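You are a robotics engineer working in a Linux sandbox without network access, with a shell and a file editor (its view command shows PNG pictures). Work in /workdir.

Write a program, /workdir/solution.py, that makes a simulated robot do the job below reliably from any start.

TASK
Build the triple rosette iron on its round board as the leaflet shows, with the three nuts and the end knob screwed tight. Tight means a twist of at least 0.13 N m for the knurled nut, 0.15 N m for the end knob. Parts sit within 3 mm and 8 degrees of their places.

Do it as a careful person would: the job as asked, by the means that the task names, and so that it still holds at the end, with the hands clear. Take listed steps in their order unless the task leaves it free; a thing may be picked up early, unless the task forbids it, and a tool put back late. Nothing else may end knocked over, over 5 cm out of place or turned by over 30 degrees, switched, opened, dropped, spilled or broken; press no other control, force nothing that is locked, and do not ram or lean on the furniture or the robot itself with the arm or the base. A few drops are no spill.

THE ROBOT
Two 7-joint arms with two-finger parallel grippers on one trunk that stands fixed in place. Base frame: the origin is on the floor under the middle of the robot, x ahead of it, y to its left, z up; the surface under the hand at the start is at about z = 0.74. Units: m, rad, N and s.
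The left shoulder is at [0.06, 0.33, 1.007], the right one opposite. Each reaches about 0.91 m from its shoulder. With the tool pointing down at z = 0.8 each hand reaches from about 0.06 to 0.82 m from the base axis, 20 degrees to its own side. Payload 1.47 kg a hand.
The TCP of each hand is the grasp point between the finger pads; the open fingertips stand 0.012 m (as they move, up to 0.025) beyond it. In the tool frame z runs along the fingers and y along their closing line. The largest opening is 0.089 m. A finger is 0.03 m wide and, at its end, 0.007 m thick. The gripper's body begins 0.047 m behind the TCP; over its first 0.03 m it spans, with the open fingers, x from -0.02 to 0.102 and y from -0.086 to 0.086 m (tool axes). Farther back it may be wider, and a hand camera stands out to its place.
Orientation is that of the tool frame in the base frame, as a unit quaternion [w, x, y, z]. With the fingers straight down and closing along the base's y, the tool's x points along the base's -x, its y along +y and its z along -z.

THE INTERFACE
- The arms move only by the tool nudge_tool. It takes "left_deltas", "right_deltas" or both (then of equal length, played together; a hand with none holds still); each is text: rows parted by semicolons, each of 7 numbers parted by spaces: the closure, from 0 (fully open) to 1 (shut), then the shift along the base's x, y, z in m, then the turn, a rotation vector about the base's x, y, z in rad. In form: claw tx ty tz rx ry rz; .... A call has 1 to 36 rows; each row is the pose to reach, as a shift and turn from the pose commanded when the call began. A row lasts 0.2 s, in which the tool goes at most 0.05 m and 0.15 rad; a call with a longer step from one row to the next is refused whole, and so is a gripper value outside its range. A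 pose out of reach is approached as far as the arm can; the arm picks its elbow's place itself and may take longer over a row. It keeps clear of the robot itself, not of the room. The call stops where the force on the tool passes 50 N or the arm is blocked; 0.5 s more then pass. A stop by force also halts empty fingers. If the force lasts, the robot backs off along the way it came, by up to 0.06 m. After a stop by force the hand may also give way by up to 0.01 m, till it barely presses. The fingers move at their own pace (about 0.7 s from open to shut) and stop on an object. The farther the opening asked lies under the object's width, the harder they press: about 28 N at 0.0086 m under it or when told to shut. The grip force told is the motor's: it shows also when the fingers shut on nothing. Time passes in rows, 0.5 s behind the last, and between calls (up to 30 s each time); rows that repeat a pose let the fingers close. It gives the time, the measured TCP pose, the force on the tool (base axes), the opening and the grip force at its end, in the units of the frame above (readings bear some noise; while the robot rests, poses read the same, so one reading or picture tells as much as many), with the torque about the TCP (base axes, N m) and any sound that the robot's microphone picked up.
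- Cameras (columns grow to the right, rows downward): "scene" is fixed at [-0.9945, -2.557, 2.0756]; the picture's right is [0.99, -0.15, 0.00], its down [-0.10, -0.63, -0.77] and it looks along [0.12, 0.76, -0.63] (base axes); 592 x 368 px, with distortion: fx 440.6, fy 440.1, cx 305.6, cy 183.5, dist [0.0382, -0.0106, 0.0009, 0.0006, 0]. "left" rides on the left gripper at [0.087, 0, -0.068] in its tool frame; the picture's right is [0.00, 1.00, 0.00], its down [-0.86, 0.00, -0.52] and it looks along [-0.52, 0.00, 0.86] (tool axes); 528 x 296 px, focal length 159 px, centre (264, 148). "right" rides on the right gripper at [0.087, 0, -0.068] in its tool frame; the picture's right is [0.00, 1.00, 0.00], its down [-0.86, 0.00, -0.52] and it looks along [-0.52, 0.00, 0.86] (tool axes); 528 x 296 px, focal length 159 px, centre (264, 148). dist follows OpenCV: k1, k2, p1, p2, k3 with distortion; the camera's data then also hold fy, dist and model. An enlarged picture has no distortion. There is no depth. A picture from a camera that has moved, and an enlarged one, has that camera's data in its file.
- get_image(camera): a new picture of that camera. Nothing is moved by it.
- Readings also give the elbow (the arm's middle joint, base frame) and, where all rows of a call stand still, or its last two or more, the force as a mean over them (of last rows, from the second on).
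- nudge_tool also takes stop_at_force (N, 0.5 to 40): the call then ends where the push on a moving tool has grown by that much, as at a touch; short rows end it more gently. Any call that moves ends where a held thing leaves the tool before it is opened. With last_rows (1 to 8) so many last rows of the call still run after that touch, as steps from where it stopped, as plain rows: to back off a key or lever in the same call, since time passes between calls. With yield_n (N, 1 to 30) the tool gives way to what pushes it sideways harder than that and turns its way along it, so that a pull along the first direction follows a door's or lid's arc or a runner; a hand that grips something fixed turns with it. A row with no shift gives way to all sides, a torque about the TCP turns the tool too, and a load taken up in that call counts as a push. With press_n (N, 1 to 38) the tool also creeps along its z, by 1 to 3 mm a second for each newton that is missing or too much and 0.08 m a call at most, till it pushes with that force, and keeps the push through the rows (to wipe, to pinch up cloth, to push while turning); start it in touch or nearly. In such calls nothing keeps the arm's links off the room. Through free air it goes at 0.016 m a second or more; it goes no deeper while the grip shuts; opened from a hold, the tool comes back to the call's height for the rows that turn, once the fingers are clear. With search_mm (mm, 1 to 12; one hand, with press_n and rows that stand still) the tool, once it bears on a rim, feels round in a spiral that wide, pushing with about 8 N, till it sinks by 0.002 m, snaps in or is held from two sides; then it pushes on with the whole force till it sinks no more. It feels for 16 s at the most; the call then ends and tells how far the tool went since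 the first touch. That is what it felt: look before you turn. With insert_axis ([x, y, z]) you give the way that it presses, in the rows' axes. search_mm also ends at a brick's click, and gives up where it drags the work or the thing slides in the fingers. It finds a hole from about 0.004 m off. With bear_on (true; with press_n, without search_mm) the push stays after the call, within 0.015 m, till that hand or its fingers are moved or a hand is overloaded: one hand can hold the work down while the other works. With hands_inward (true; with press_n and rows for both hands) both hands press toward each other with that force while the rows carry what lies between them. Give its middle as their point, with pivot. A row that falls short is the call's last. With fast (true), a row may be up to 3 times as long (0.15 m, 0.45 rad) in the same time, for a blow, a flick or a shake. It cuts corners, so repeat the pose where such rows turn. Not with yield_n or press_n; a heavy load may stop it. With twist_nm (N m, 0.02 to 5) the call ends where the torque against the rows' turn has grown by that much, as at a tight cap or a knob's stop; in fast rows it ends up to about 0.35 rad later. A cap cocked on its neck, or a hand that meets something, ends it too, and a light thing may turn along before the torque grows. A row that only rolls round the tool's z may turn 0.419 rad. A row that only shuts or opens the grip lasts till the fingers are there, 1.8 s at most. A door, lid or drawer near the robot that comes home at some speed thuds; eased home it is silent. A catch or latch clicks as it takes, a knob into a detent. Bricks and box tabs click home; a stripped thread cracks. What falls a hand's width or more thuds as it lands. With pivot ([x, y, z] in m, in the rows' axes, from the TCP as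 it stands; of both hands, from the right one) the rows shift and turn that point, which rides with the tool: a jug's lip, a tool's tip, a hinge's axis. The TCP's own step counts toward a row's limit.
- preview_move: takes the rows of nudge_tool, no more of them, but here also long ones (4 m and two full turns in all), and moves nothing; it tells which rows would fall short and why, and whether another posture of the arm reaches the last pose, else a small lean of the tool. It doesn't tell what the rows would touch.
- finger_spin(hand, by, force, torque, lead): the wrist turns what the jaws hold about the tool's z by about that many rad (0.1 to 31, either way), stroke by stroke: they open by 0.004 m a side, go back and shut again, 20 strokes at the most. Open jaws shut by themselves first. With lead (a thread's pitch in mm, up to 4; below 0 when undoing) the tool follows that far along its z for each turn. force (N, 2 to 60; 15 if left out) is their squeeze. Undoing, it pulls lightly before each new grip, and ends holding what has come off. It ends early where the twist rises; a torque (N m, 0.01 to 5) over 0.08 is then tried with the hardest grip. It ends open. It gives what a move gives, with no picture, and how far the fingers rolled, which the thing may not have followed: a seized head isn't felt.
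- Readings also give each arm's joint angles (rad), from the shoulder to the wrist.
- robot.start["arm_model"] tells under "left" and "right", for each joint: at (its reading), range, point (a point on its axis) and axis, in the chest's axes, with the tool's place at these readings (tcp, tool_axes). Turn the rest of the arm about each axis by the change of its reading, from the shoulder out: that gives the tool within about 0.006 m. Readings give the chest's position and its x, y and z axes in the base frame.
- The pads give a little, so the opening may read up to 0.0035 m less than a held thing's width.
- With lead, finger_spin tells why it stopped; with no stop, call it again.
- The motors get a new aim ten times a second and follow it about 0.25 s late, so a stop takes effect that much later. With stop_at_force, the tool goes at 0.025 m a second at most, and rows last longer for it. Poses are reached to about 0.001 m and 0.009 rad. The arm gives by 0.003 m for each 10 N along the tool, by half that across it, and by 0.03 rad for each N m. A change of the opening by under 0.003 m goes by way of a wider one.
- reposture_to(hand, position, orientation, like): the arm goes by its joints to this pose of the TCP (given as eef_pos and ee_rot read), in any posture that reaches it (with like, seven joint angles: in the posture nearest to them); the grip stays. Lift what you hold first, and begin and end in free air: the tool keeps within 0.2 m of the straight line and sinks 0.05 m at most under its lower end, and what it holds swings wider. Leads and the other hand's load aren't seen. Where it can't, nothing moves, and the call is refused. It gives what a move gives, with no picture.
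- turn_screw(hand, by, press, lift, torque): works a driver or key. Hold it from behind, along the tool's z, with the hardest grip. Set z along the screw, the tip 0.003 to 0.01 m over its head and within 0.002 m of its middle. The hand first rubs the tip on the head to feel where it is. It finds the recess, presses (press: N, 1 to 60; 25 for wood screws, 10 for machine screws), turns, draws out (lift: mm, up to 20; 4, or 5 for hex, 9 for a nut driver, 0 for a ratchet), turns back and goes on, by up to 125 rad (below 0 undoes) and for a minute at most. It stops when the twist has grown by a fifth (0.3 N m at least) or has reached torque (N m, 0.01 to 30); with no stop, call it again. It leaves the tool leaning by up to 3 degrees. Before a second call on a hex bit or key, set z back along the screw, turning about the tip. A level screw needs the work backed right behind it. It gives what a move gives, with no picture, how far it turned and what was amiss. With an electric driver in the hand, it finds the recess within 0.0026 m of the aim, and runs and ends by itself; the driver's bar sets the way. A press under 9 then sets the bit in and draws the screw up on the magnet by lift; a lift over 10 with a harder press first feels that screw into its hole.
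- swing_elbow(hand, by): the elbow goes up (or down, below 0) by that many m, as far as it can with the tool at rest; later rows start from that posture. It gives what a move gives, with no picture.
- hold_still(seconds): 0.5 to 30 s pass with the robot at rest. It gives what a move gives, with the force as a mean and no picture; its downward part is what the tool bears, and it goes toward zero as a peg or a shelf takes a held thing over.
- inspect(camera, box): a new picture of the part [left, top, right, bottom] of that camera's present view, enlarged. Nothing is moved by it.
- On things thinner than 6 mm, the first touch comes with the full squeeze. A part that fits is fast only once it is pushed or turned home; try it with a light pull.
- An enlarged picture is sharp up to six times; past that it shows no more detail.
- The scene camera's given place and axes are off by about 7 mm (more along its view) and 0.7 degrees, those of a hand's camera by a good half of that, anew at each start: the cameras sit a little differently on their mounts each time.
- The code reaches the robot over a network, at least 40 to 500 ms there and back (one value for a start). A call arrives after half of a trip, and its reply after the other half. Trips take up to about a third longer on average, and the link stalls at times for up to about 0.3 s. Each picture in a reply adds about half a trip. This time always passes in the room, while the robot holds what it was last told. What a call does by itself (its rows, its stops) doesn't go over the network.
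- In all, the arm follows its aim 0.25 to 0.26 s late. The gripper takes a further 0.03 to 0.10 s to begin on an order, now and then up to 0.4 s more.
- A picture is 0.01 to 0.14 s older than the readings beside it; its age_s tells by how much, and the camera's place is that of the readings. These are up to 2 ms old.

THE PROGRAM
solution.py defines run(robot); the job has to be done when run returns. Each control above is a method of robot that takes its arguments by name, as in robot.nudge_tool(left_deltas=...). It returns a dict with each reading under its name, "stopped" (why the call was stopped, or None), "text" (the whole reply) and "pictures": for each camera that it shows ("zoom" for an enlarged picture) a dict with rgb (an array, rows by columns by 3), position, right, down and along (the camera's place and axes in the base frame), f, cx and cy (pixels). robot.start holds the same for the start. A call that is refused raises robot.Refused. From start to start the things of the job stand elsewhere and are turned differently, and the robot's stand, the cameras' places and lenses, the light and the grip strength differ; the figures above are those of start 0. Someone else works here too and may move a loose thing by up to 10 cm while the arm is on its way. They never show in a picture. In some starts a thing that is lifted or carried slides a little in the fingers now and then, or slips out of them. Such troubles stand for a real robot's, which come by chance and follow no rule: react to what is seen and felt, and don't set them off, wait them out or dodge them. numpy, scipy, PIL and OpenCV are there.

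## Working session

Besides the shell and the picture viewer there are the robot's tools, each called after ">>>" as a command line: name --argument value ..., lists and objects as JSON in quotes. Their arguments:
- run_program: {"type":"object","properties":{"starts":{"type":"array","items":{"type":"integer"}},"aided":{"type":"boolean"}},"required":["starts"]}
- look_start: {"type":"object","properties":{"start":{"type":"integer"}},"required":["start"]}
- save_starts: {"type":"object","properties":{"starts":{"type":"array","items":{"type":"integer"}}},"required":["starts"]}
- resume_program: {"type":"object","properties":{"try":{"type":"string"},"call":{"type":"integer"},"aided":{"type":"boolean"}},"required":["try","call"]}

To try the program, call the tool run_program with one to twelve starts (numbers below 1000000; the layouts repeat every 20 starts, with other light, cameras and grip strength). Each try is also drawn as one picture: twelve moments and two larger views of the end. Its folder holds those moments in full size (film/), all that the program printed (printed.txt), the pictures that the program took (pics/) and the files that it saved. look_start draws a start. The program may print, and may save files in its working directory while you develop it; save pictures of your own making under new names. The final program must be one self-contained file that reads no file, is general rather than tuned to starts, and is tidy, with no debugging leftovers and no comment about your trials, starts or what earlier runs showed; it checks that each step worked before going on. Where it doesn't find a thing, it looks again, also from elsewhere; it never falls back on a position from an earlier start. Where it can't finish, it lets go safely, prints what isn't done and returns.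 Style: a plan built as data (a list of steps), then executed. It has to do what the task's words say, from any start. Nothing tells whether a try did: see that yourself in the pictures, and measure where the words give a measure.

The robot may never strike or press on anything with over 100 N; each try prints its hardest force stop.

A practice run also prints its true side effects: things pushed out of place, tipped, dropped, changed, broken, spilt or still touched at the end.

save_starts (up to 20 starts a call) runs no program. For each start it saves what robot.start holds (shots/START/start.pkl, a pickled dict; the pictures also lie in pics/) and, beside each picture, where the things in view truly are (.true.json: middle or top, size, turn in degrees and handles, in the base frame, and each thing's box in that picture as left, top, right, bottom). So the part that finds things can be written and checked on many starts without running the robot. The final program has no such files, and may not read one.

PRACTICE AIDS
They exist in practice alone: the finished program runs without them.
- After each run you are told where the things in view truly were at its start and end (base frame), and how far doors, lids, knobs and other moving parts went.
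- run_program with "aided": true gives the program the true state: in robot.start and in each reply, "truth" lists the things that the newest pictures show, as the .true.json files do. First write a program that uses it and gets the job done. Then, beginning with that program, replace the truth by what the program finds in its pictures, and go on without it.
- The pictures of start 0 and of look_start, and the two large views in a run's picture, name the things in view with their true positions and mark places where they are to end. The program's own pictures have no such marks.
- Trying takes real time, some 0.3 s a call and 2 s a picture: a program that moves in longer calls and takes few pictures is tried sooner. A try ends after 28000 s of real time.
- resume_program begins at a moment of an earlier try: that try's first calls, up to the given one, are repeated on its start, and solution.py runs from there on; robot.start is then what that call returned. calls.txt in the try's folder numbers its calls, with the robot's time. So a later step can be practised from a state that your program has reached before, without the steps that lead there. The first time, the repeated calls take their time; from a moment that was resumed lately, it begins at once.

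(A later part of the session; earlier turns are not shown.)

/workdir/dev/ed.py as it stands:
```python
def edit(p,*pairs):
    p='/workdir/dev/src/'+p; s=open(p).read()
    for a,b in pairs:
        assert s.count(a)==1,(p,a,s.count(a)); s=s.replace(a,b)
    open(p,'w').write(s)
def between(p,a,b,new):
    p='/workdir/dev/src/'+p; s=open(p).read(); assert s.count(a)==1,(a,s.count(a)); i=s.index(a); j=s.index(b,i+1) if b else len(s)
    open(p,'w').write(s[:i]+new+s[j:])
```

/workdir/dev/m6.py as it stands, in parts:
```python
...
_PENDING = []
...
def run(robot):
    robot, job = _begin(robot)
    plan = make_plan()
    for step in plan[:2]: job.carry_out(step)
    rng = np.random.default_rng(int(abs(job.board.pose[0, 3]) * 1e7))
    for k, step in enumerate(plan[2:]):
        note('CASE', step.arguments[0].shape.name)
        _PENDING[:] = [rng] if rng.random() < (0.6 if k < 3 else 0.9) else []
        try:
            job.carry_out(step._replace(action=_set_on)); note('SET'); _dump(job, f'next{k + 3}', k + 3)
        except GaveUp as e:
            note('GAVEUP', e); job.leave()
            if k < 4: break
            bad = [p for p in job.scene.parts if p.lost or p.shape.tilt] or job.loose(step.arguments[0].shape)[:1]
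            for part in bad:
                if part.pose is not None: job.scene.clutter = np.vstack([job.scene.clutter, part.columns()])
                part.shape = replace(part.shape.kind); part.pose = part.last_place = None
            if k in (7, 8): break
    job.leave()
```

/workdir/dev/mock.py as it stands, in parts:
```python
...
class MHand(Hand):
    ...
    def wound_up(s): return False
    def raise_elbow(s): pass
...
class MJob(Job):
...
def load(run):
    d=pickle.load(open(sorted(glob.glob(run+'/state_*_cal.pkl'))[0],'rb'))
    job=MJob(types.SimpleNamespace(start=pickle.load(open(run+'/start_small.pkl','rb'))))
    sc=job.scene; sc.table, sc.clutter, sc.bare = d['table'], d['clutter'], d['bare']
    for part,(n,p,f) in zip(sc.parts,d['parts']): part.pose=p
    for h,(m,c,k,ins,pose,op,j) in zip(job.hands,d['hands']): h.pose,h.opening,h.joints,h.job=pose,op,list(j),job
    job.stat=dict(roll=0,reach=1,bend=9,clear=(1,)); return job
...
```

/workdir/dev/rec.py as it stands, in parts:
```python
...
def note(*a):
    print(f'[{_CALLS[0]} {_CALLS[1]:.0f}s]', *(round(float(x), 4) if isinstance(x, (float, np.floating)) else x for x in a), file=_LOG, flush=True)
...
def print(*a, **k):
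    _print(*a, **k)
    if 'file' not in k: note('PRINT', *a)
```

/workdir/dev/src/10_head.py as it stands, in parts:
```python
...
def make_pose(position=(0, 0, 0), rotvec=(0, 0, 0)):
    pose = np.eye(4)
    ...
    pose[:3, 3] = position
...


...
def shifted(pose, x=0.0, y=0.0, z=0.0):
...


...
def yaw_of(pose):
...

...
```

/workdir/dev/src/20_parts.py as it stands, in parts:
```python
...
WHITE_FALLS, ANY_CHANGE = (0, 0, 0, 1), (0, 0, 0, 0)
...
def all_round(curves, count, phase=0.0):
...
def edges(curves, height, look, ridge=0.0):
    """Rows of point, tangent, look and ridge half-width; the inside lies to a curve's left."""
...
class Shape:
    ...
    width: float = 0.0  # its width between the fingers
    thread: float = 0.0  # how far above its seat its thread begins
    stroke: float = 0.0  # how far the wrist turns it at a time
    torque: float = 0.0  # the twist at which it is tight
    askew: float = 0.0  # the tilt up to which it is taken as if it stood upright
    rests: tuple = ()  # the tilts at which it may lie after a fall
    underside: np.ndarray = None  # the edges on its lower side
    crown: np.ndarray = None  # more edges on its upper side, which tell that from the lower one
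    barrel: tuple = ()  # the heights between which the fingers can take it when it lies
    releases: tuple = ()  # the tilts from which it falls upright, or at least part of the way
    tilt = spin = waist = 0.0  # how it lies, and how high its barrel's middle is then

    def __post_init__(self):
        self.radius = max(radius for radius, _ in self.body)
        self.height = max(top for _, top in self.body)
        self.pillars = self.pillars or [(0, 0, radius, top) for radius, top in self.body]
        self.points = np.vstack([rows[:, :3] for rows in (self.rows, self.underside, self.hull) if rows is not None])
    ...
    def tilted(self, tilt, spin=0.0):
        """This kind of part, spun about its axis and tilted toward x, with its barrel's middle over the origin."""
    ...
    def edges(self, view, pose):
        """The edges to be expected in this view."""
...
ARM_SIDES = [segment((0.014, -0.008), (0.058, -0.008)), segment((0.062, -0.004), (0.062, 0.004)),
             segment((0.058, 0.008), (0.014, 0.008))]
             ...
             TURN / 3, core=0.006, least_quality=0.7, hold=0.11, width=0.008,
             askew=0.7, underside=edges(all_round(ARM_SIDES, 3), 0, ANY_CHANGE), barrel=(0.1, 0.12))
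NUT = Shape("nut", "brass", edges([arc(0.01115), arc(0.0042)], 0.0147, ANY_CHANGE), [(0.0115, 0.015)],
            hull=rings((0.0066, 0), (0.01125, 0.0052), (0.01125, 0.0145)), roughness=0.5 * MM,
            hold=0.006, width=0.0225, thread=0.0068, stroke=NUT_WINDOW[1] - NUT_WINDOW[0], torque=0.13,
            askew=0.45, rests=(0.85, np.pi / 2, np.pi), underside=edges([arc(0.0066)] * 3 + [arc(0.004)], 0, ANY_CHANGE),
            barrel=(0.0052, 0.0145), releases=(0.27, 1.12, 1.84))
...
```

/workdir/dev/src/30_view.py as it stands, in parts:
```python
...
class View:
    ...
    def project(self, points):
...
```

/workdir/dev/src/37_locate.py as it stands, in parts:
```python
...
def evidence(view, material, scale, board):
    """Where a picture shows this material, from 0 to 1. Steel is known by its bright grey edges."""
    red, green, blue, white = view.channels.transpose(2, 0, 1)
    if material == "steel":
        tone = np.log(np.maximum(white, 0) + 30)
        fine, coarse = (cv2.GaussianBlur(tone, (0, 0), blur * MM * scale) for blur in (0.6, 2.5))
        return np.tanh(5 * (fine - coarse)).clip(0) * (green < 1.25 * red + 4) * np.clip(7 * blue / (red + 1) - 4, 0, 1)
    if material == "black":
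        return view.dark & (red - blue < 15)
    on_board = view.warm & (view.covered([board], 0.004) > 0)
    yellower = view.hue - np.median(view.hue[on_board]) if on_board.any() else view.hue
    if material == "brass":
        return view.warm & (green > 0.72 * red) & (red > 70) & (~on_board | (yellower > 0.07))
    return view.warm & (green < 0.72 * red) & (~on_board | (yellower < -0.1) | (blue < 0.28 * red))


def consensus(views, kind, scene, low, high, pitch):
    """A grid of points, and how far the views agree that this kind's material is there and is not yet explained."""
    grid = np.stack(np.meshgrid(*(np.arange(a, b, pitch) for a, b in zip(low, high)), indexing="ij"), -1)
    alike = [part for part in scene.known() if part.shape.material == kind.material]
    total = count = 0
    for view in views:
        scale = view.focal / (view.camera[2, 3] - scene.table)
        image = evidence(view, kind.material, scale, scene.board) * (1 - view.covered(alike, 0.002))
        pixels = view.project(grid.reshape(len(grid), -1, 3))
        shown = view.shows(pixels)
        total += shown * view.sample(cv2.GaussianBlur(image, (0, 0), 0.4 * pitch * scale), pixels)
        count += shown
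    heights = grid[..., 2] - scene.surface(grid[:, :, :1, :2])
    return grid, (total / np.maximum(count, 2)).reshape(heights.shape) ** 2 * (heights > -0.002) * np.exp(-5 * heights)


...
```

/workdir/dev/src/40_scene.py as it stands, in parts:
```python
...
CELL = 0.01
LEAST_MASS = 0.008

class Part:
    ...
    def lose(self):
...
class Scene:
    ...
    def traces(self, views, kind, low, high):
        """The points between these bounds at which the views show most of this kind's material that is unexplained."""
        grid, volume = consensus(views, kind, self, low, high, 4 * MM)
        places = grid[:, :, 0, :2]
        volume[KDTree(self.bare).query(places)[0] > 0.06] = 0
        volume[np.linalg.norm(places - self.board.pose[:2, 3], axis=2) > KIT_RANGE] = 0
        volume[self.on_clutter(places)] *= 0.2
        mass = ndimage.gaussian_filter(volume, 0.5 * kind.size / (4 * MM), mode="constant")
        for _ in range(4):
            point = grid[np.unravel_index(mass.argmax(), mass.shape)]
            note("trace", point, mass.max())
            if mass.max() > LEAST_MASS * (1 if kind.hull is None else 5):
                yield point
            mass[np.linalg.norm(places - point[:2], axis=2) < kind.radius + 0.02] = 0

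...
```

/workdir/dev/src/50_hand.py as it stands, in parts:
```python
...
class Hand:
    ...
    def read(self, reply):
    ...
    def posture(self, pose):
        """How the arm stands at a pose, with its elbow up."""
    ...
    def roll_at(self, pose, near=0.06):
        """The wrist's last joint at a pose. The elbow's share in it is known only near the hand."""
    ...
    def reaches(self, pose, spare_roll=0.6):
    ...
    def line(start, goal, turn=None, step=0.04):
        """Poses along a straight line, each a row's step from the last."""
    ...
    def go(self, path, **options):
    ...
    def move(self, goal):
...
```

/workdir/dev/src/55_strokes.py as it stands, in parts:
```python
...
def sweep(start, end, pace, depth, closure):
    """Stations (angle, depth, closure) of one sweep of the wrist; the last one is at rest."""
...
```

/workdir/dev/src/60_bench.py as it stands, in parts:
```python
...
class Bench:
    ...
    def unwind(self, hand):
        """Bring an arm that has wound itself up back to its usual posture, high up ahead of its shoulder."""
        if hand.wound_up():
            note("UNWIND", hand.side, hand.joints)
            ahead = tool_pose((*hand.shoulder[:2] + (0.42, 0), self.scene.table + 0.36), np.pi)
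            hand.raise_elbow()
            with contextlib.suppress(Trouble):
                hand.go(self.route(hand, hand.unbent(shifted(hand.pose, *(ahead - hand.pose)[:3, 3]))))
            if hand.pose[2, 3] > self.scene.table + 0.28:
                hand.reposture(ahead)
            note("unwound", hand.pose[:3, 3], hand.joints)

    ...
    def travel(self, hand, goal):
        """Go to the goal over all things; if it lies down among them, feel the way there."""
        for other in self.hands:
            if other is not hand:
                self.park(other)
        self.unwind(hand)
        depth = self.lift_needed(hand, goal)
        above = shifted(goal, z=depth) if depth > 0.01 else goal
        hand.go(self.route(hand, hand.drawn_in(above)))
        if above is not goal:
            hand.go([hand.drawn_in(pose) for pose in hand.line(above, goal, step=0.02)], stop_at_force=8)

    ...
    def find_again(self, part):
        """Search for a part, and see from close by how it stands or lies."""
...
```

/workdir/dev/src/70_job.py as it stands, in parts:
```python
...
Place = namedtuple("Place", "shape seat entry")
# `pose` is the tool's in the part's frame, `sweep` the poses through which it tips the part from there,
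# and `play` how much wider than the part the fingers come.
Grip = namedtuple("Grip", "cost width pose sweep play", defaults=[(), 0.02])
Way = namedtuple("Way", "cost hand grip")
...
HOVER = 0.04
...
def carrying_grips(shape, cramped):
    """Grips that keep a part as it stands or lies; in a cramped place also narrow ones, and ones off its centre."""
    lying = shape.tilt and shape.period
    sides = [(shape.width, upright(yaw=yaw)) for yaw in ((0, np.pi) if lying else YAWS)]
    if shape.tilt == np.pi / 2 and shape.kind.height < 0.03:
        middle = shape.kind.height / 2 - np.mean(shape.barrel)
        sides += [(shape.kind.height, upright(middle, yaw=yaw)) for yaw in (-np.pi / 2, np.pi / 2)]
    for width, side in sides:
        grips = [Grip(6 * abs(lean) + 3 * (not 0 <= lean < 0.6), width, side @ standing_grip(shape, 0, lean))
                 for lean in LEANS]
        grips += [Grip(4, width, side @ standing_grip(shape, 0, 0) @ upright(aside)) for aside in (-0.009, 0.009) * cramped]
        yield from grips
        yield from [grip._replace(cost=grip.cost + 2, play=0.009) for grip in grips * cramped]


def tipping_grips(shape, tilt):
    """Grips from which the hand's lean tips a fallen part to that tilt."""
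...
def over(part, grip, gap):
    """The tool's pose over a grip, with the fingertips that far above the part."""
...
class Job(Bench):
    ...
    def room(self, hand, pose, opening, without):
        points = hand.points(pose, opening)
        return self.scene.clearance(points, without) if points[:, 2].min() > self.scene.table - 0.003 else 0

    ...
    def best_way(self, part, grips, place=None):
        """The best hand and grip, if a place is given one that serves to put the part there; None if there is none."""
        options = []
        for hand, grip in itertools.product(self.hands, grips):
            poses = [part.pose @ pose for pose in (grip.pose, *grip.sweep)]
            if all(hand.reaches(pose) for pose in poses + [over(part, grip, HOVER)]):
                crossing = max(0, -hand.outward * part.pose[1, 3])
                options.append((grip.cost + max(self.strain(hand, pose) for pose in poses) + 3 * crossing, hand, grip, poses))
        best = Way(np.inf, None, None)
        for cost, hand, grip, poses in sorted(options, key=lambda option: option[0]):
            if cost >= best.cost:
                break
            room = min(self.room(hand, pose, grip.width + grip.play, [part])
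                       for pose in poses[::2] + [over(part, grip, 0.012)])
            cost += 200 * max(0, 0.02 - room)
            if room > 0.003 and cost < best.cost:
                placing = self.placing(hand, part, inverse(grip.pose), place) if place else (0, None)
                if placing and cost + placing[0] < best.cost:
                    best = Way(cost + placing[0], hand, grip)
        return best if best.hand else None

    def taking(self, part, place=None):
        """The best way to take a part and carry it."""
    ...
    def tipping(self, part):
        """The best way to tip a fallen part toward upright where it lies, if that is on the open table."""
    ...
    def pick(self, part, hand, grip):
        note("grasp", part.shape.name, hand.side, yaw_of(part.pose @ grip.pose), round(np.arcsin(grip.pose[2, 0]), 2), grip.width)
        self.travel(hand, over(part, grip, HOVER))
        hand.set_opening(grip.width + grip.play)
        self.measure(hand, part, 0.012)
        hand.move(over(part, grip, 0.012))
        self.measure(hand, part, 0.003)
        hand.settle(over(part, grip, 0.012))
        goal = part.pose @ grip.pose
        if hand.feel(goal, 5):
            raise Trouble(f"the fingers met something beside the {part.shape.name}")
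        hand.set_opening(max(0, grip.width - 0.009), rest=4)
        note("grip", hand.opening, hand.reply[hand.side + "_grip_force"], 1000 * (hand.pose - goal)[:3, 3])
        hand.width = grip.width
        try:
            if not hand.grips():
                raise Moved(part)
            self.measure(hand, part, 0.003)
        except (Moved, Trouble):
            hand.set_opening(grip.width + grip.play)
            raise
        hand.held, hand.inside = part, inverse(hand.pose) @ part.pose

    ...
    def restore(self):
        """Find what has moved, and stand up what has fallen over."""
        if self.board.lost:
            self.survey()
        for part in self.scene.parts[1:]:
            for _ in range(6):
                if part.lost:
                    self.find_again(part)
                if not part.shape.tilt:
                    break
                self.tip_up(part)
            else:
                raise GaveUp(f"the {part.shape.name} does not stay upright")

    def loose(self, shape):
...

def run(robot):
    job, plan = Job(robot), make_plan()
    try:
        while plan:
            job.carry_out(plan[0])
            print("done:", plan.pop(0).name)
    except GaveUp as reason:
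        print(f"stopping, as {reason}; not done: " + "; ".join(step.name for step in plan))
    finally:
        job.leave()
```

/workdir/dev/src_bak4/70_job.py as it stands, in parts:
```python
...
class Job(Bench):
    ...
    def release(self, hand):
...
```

View /workdir/dev/t.png

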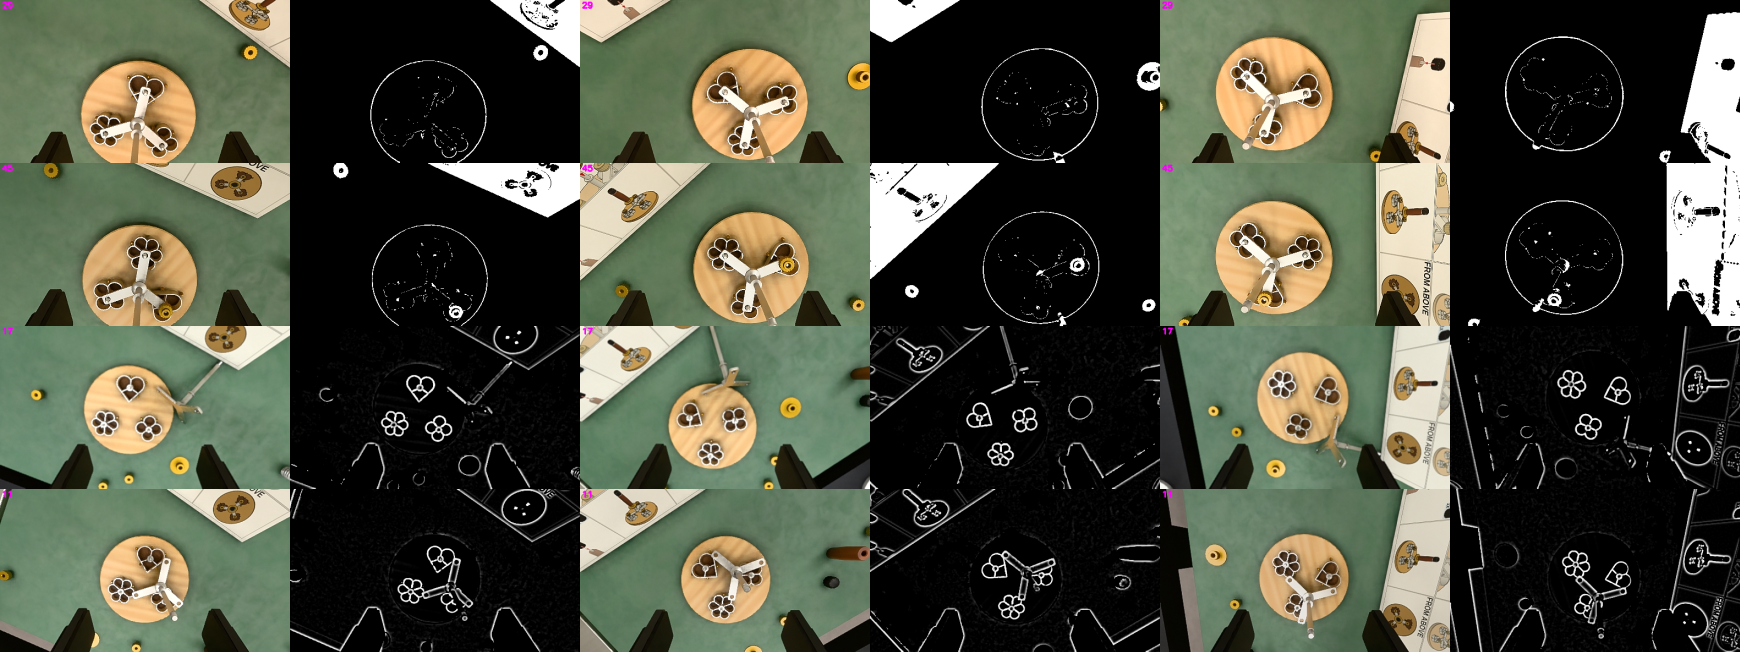

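```bash
cd /workdir/dev; python - <<'E'
from ed import *
edit('37_locate.py',("(red > 70) & (~on_board","(blue < 0.7 * red) & (red > 70) & (~on_board"),
('''        pixels = view.project(grid.reshape(len(grid), -1, 3))
''','''        image *= ndimage.uniform_filter(image, int(5 * kind.size * scale)) < 0.45
        pixels = view.project(grid.reshape(len(grid), -1, 3))
'''))
edit('40_scene.py',("for _ in range(4):\n            point","for _ in range(6):\n            point"),("LEAST_MASS = 0.008","LEAST_MASS = 0.004"),("(1 if kind.hull is None else 5)","(1 if kind.hull is None else 8)"))
edit('20_parts.py',("askew=0.7, underside=edges(all_round(ARM_SIDES, 3), 0, ANY_CHANGE), barrel=(0.1, 0.12))","askew=0.9, underside=edges(all_round(ARM_SIDES, 3), 0, ANY_CHANGE))"),("barrel: tuple = ()  #","barrel: tuple = (0, 0)  #"))
E
(timeout 300 python g6.py '033*' 29 45 11 17 7 > g1a.txt 2>&1 &)
cat > v13.py <<'E'
from mock import *
import collections
def load2(st):
    run=st.rsplit('/',1)[0]; d=pickle.load(open(st,'rb'))
    job=MJob(types.SimpleNamespace(start=pickle.load(open(run+'/start_small.pkl','rb'))))
    sc=job.scene; sc.table, sc.clutter, sc.bare = d['table'], d['clutter'], d['bare']
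    for part,(n,p,f) in zip(sc.parts,d['parts']): part.pose,part.seat=p,f
    for h,(m,c,k,ins,pose,op,j) in zip(job.hands,d['hands']): h.pose,h.opening,h.joints,h.job=pose,op,list(j),job
    job.stat=dict(roll=0,reach=1,bend=9,clear=(1,)); return job
if __name__=='__main__':
  job=load2(sorted(glob.glob('../runs/033_start317/state*'))[-1]); sc=job.scene
  part=job.loose(NUT)[0]; print(part.pose[:3,3]); c=sc.clutter; n=c[np.abs(c[:,1]-part.pose[1,3])<0.006]; print(n[:8])
  for hand in job.hands:
    best=[]
    for g in carrying_grips(NUT,True):
        p=part.pose@g.pose; po=hand.posture(p); o=over(part,g,HOVER)
        best.append((round(job.room(hand,p,g.width+g.play,[part]),3),hand.reaches(p),hand.reaches(o),round(yaw_of(p),2),round(np.arcsin(g.pose[2,0]),2),round(po.spare,3),round(po.bend,2),round(hand.roll_at(p),2)))
    print(hand.side); [print(*b) for b in sorted(best,reverse=True)[:6]]; [print(*b) for b in sorted([b for b in best if b[1]],reverse=True)[:6]]
E
python v13.py; sleep 120; cat g1a.txt
```

```text
[ 0.724 -0.197  0.74 ]
[[ 0.75  -0.2    0.006  0.793]
 [ 0.76  -0.2    0.006  0.819]
 [ 0.77  -0.2    0.006  0.845]
 [ 0.78  -0.2    0.006  0.871]
 [ 0.79  -0.2    0.006  0.897]
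 [ 0.8   -0.2    0.006  0.923]
 [ 0.81  -0.2    0.006  0.949]
 [ 0.82  -0.2    0.006  0.975]]
left
0.003 False True 3.02 0.85 0.012 0.55 1.34
0.003 False True 3.02 0.85 0.012 0.55 1.34
0.002 False False -3.0 0.85 -0.015 0.9 1.43
0.001 False False -0.12 -0.3 -0.06 1.08 -2.48
0.001 False False -0.12 -0.5 -0.026 0.9 -2.35
0.001 False False -3.0 0.85 -0.015 0.9 1.43
-0.002 True True 2.76 0.85 0.03 0.3 0.88
-0.003 True True 2.76 0.85 0.03 0.3 0.88
-0.004 True True 1.97 0.85 0.016 0.49 -1.29
-0.004 True True 1.97 0.85 0.016 0.49 -1.29
right
0.003 False False 3.02 0.85 0.164 -0.51 -0.49
0.003 False False 3.02 0.85 0.164 -0.51 -0.49
0.002 False False -3.0 0.85 0.202 -0.52 -0.07
0.001 False False 3.02 0.55 0.154 0.2 0.99
0.001 False False 3.02 0.55 0.154 0.2 0.99
0.001 False False -0.12 -0.3 0.117 0.48 -2.64
-0.003 True True 3.02 0.3 0.117 0.48 0.5
-0.003 True True 3.02 0.3 0.117 0.48 0.5
-0.003 True True 2.76 0.55 0.136 0.39 1.41
-0.003 True True 2.24 0.85 0.093 0.94 2.11
-0.003 True True 0.67 -0.5 0.139 0.33 2.0
-0.003 True True -0.38 -0.3 0.108 0.57 -2.28
7 312 517 wooden grip 0 [d2 m0.178 q0.94 t1 Y] [d33 m0.095 q0.39 t60 n] [d35 m0.070 q0.26 t89 n] [d35 m0.060 q0.94 t1 Y] [d33 m0.054 q0.41 t26 n] [d109 m0.051 q0.35 t90 n] 39s
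11 313 209 stem 0 [d14 m0.013 q0.95 t0 Y] [d170 m0.012 q0.13 t41 n] [d150 m0.007 q0.32 t68 n] [d231 m0.006 q0.11 t49 n] [d74 m0.005 q0.25 t20 n] 10s
17 315 192 stem 108 [d152 m0.011 q0.12 t37 n] [d61 m0.010 q0.48 t74 n] [d44 m0.007 q0.33 t61 n] [d188 m0.004 q0.07 t30 n] [d234 m0.004 q0.14 t54 n] 9s
29 317 267 nut 0 [d6 m0.264 q0.91 t4 Y -> q0.77 t2 Y [-0.3  0.5  0.7]] 15s
45 319 289 nut 0 [d2 m0.304 q0.84 t2 Y -> q0.92 t2 Y [-0.4 -0.4  0.6]] 17s
```

```bash
cd /workdir/dev; python - <<'E'
from ed import *
edit('70_job.py',('''# `pose` is the tool's in the part's frame, `sweep` the poses through which it tips the part from there,
# and `play` how much wider than the part the fingers come.
Grip = namedtuple("Grip", "cost width pose sweep play", defaults=[(), 0.02])''','''# `pose` is the tool's in the part's frame, `sweep` the poses through which it tips the part from there,
# `play` how much wider than the part the fingers come, and `room` the clearance that the hand must keep.
Grip = namedtuple("Grip", "cost width pose sweep play room", defaults=[(), 0.02, 0.003])'''),
('''        yield from [grip._replace(cost=grip.cost + 2, play=0.009) for grip in grips * cramped]
''','''        for cost, room in ((2, 0.003), (20, 0), (40, -0.004)) * cramped:
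            yield from [grip._replace(cost=grip.cost + cost, play=0.009, room=room) for grip in grips]
'''),("if room > 0.003 and cost < best.cost:","if room > grip.room and cost < best.cost:"),
("self.scene.table - 0.003 else 0","self.scene.table - 0.003 else -np.inf"),
("        hand.move(over(part, grip, 0.012))\n","        hand.go(hand.line(hand.pose, over(part, grip, 0.012), step=0.01), stop_at_force=8)\n"))
edit('60_bench.py',('''        if above is not goal:
''','''        if hand.wound_up():
            hand.raise_elbow()
        if above is not goal:
'''))
E
python - <<'E'
s=open('/workdir/dev/m6.py').read()
s=s.replace('''def run(robot):''','''def _topple(job, part, rng):
    for _ in range(2):
        grips = [g for g in carrying_grips(part.shape, False) if abs(g.pose[2, 0] + 0.3) < 0.05]
        way = job.best_way(part, [g._replace(sweep=[make_pose((0, 0, 0.075)) @ g.pose @ make_pose(rotvec=(0, a, 0)) for a in (0.8, 1.6)]) for g in grips])
        if not way: return note('NOWAY')
        _, hand, grip = way
        origin = part.pose.copy(); job.pick(part, hand, grip._replace(sweep=()))
        corners = [hand.pose, shifted(hand.pose, z=0.075)] + [origin @ p for p in grip.sweep]
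        hand.go([p for a, b in zip(corners, corners[1:]) for p in hand.line(a, b)])
        note('DROP'); hand.release(); part.lose(); job.find_again(part)
        if part.shape.tilt: return
def run(robot):''')
s=s.replace('''        _PENDING[:] = [rng] if rng.random() < (0.6 if k < 3 else 0.9) else []
        try:
''','''        _PENDING[:] = [rng] if rng.random() < (0.0 if k < 3 else 0.4 if k == 3 else 0.9) else []
        try:
            if k in (0, 1, 2, 7) and rng.random() < 0.45:
                _PENDING.clear(); part = job.loose(step.arguments[0].shape)[0]
                try: _topple(job, part, rng)
                except Moved as e: note('TROUBLE x: topple', e); e.part.lose()
                except Trouble as e:
                    note('TROUBLE x: topple', e)
                    for hand in job.hands:
                        if hand.held: hand.release(); part.lose()
''')
open('/workdir/dev/m7.py','w').write(s)
E
cat > v14.py <<'E'
from v13 import *
job=load2(sorted(glob.glob('../runs/033_start317/state*'))[-1]); part=job.loose(NUT)[0]; t=time.time(); w=job.taking(part); print(w.cost,w.hand.side,w.grip.room,np.arcsin(w.grip.pose[2,0]),time.time()-t)
job=load2(sorted(glob.glob('../runs/033_start317/state*'))[0])
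for k in (2,3,8):
  for tilt in (np.pi,2.45):
    part=job.scene.parts[k]; kind=part.shape.kind; part.shape=kind.tilted(tilt,0.3); t=time.time(); w=job.tipping(part)
    print(kind.name,tilt,part.shape.width,part.shape.waist,len(list(tipping_grips(part.shape,kind.releases[0]))),w and (w.cost,np.arcsin(w.grip.pose[2,0]),np.arcsin(w.grip.sweep[-1][2,0])),time.time()-t); part.shape=kind
E
python v14.py; timeout 300 python mock.py 0 0 3 7 | cut -c1-150
```

```text
46.99315099866306 right -0.004 0.2999999999999997 14.20272946357727
flower mould 3.141592653589793 0.0542845315006066 0.029599999999999994 18 None 0.015266895294189453
flower mould 2.45 0.0542845315006066 0.02409157145018834 18 None 0.06051278114318848
clover mould 3.141592653589793 0.04753019253668057 0.029599999999999994 18 None 0.0170896053314209
clover mould 2.45 0.04753019253668057 0.024091571450188344 18 (np.float64(6.906014076997452), np.float64(-0.35000000000000026), np.float64(1.1499999999999995)) 0.18933415412902832
heat guard 3.141592653589793 0.047519767493263115 0.012750000000000001 432 None 1.1020252704620361
heat guard 2.45 0.047519767493263115 0.01603568081884733 18 None 0.06184959411621094
3 ok heal flol clol.3 ster nutl nutr nutl heal.55 woor endr.3 > endl | roll 2.27 reach 0.018 bend 0.39 (np.float64(0.0115), np.float64(0.022), 'screw 
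7 ok heal flol clol ster nutl nutr nutl hear0.5 woor endl.3 > endl | roll 2.08 reach 0.070 bend 0.39 (np.float64(0.0115), np.float64(0.022), 'screw a 
```

```bash
cd /workdir; ls; wc -l dev/src/*.py
```

```text
dev
pics
runs
shots
solution.py
start0
  103 dev/src/10_head.py
  190 dev/src/20_parts.py
   97 dev/src/30_view.py
  193 dev/src/35_track.py
   75 dev/src/37_locate.py
  173 dev/src/40_scene.py
  234 dev/src/50_hand.py
   55 dev/src/55_strokes.py
  222 dev/src/60_bench.py
  454 dev/src/70_job.py
 1796 total
```

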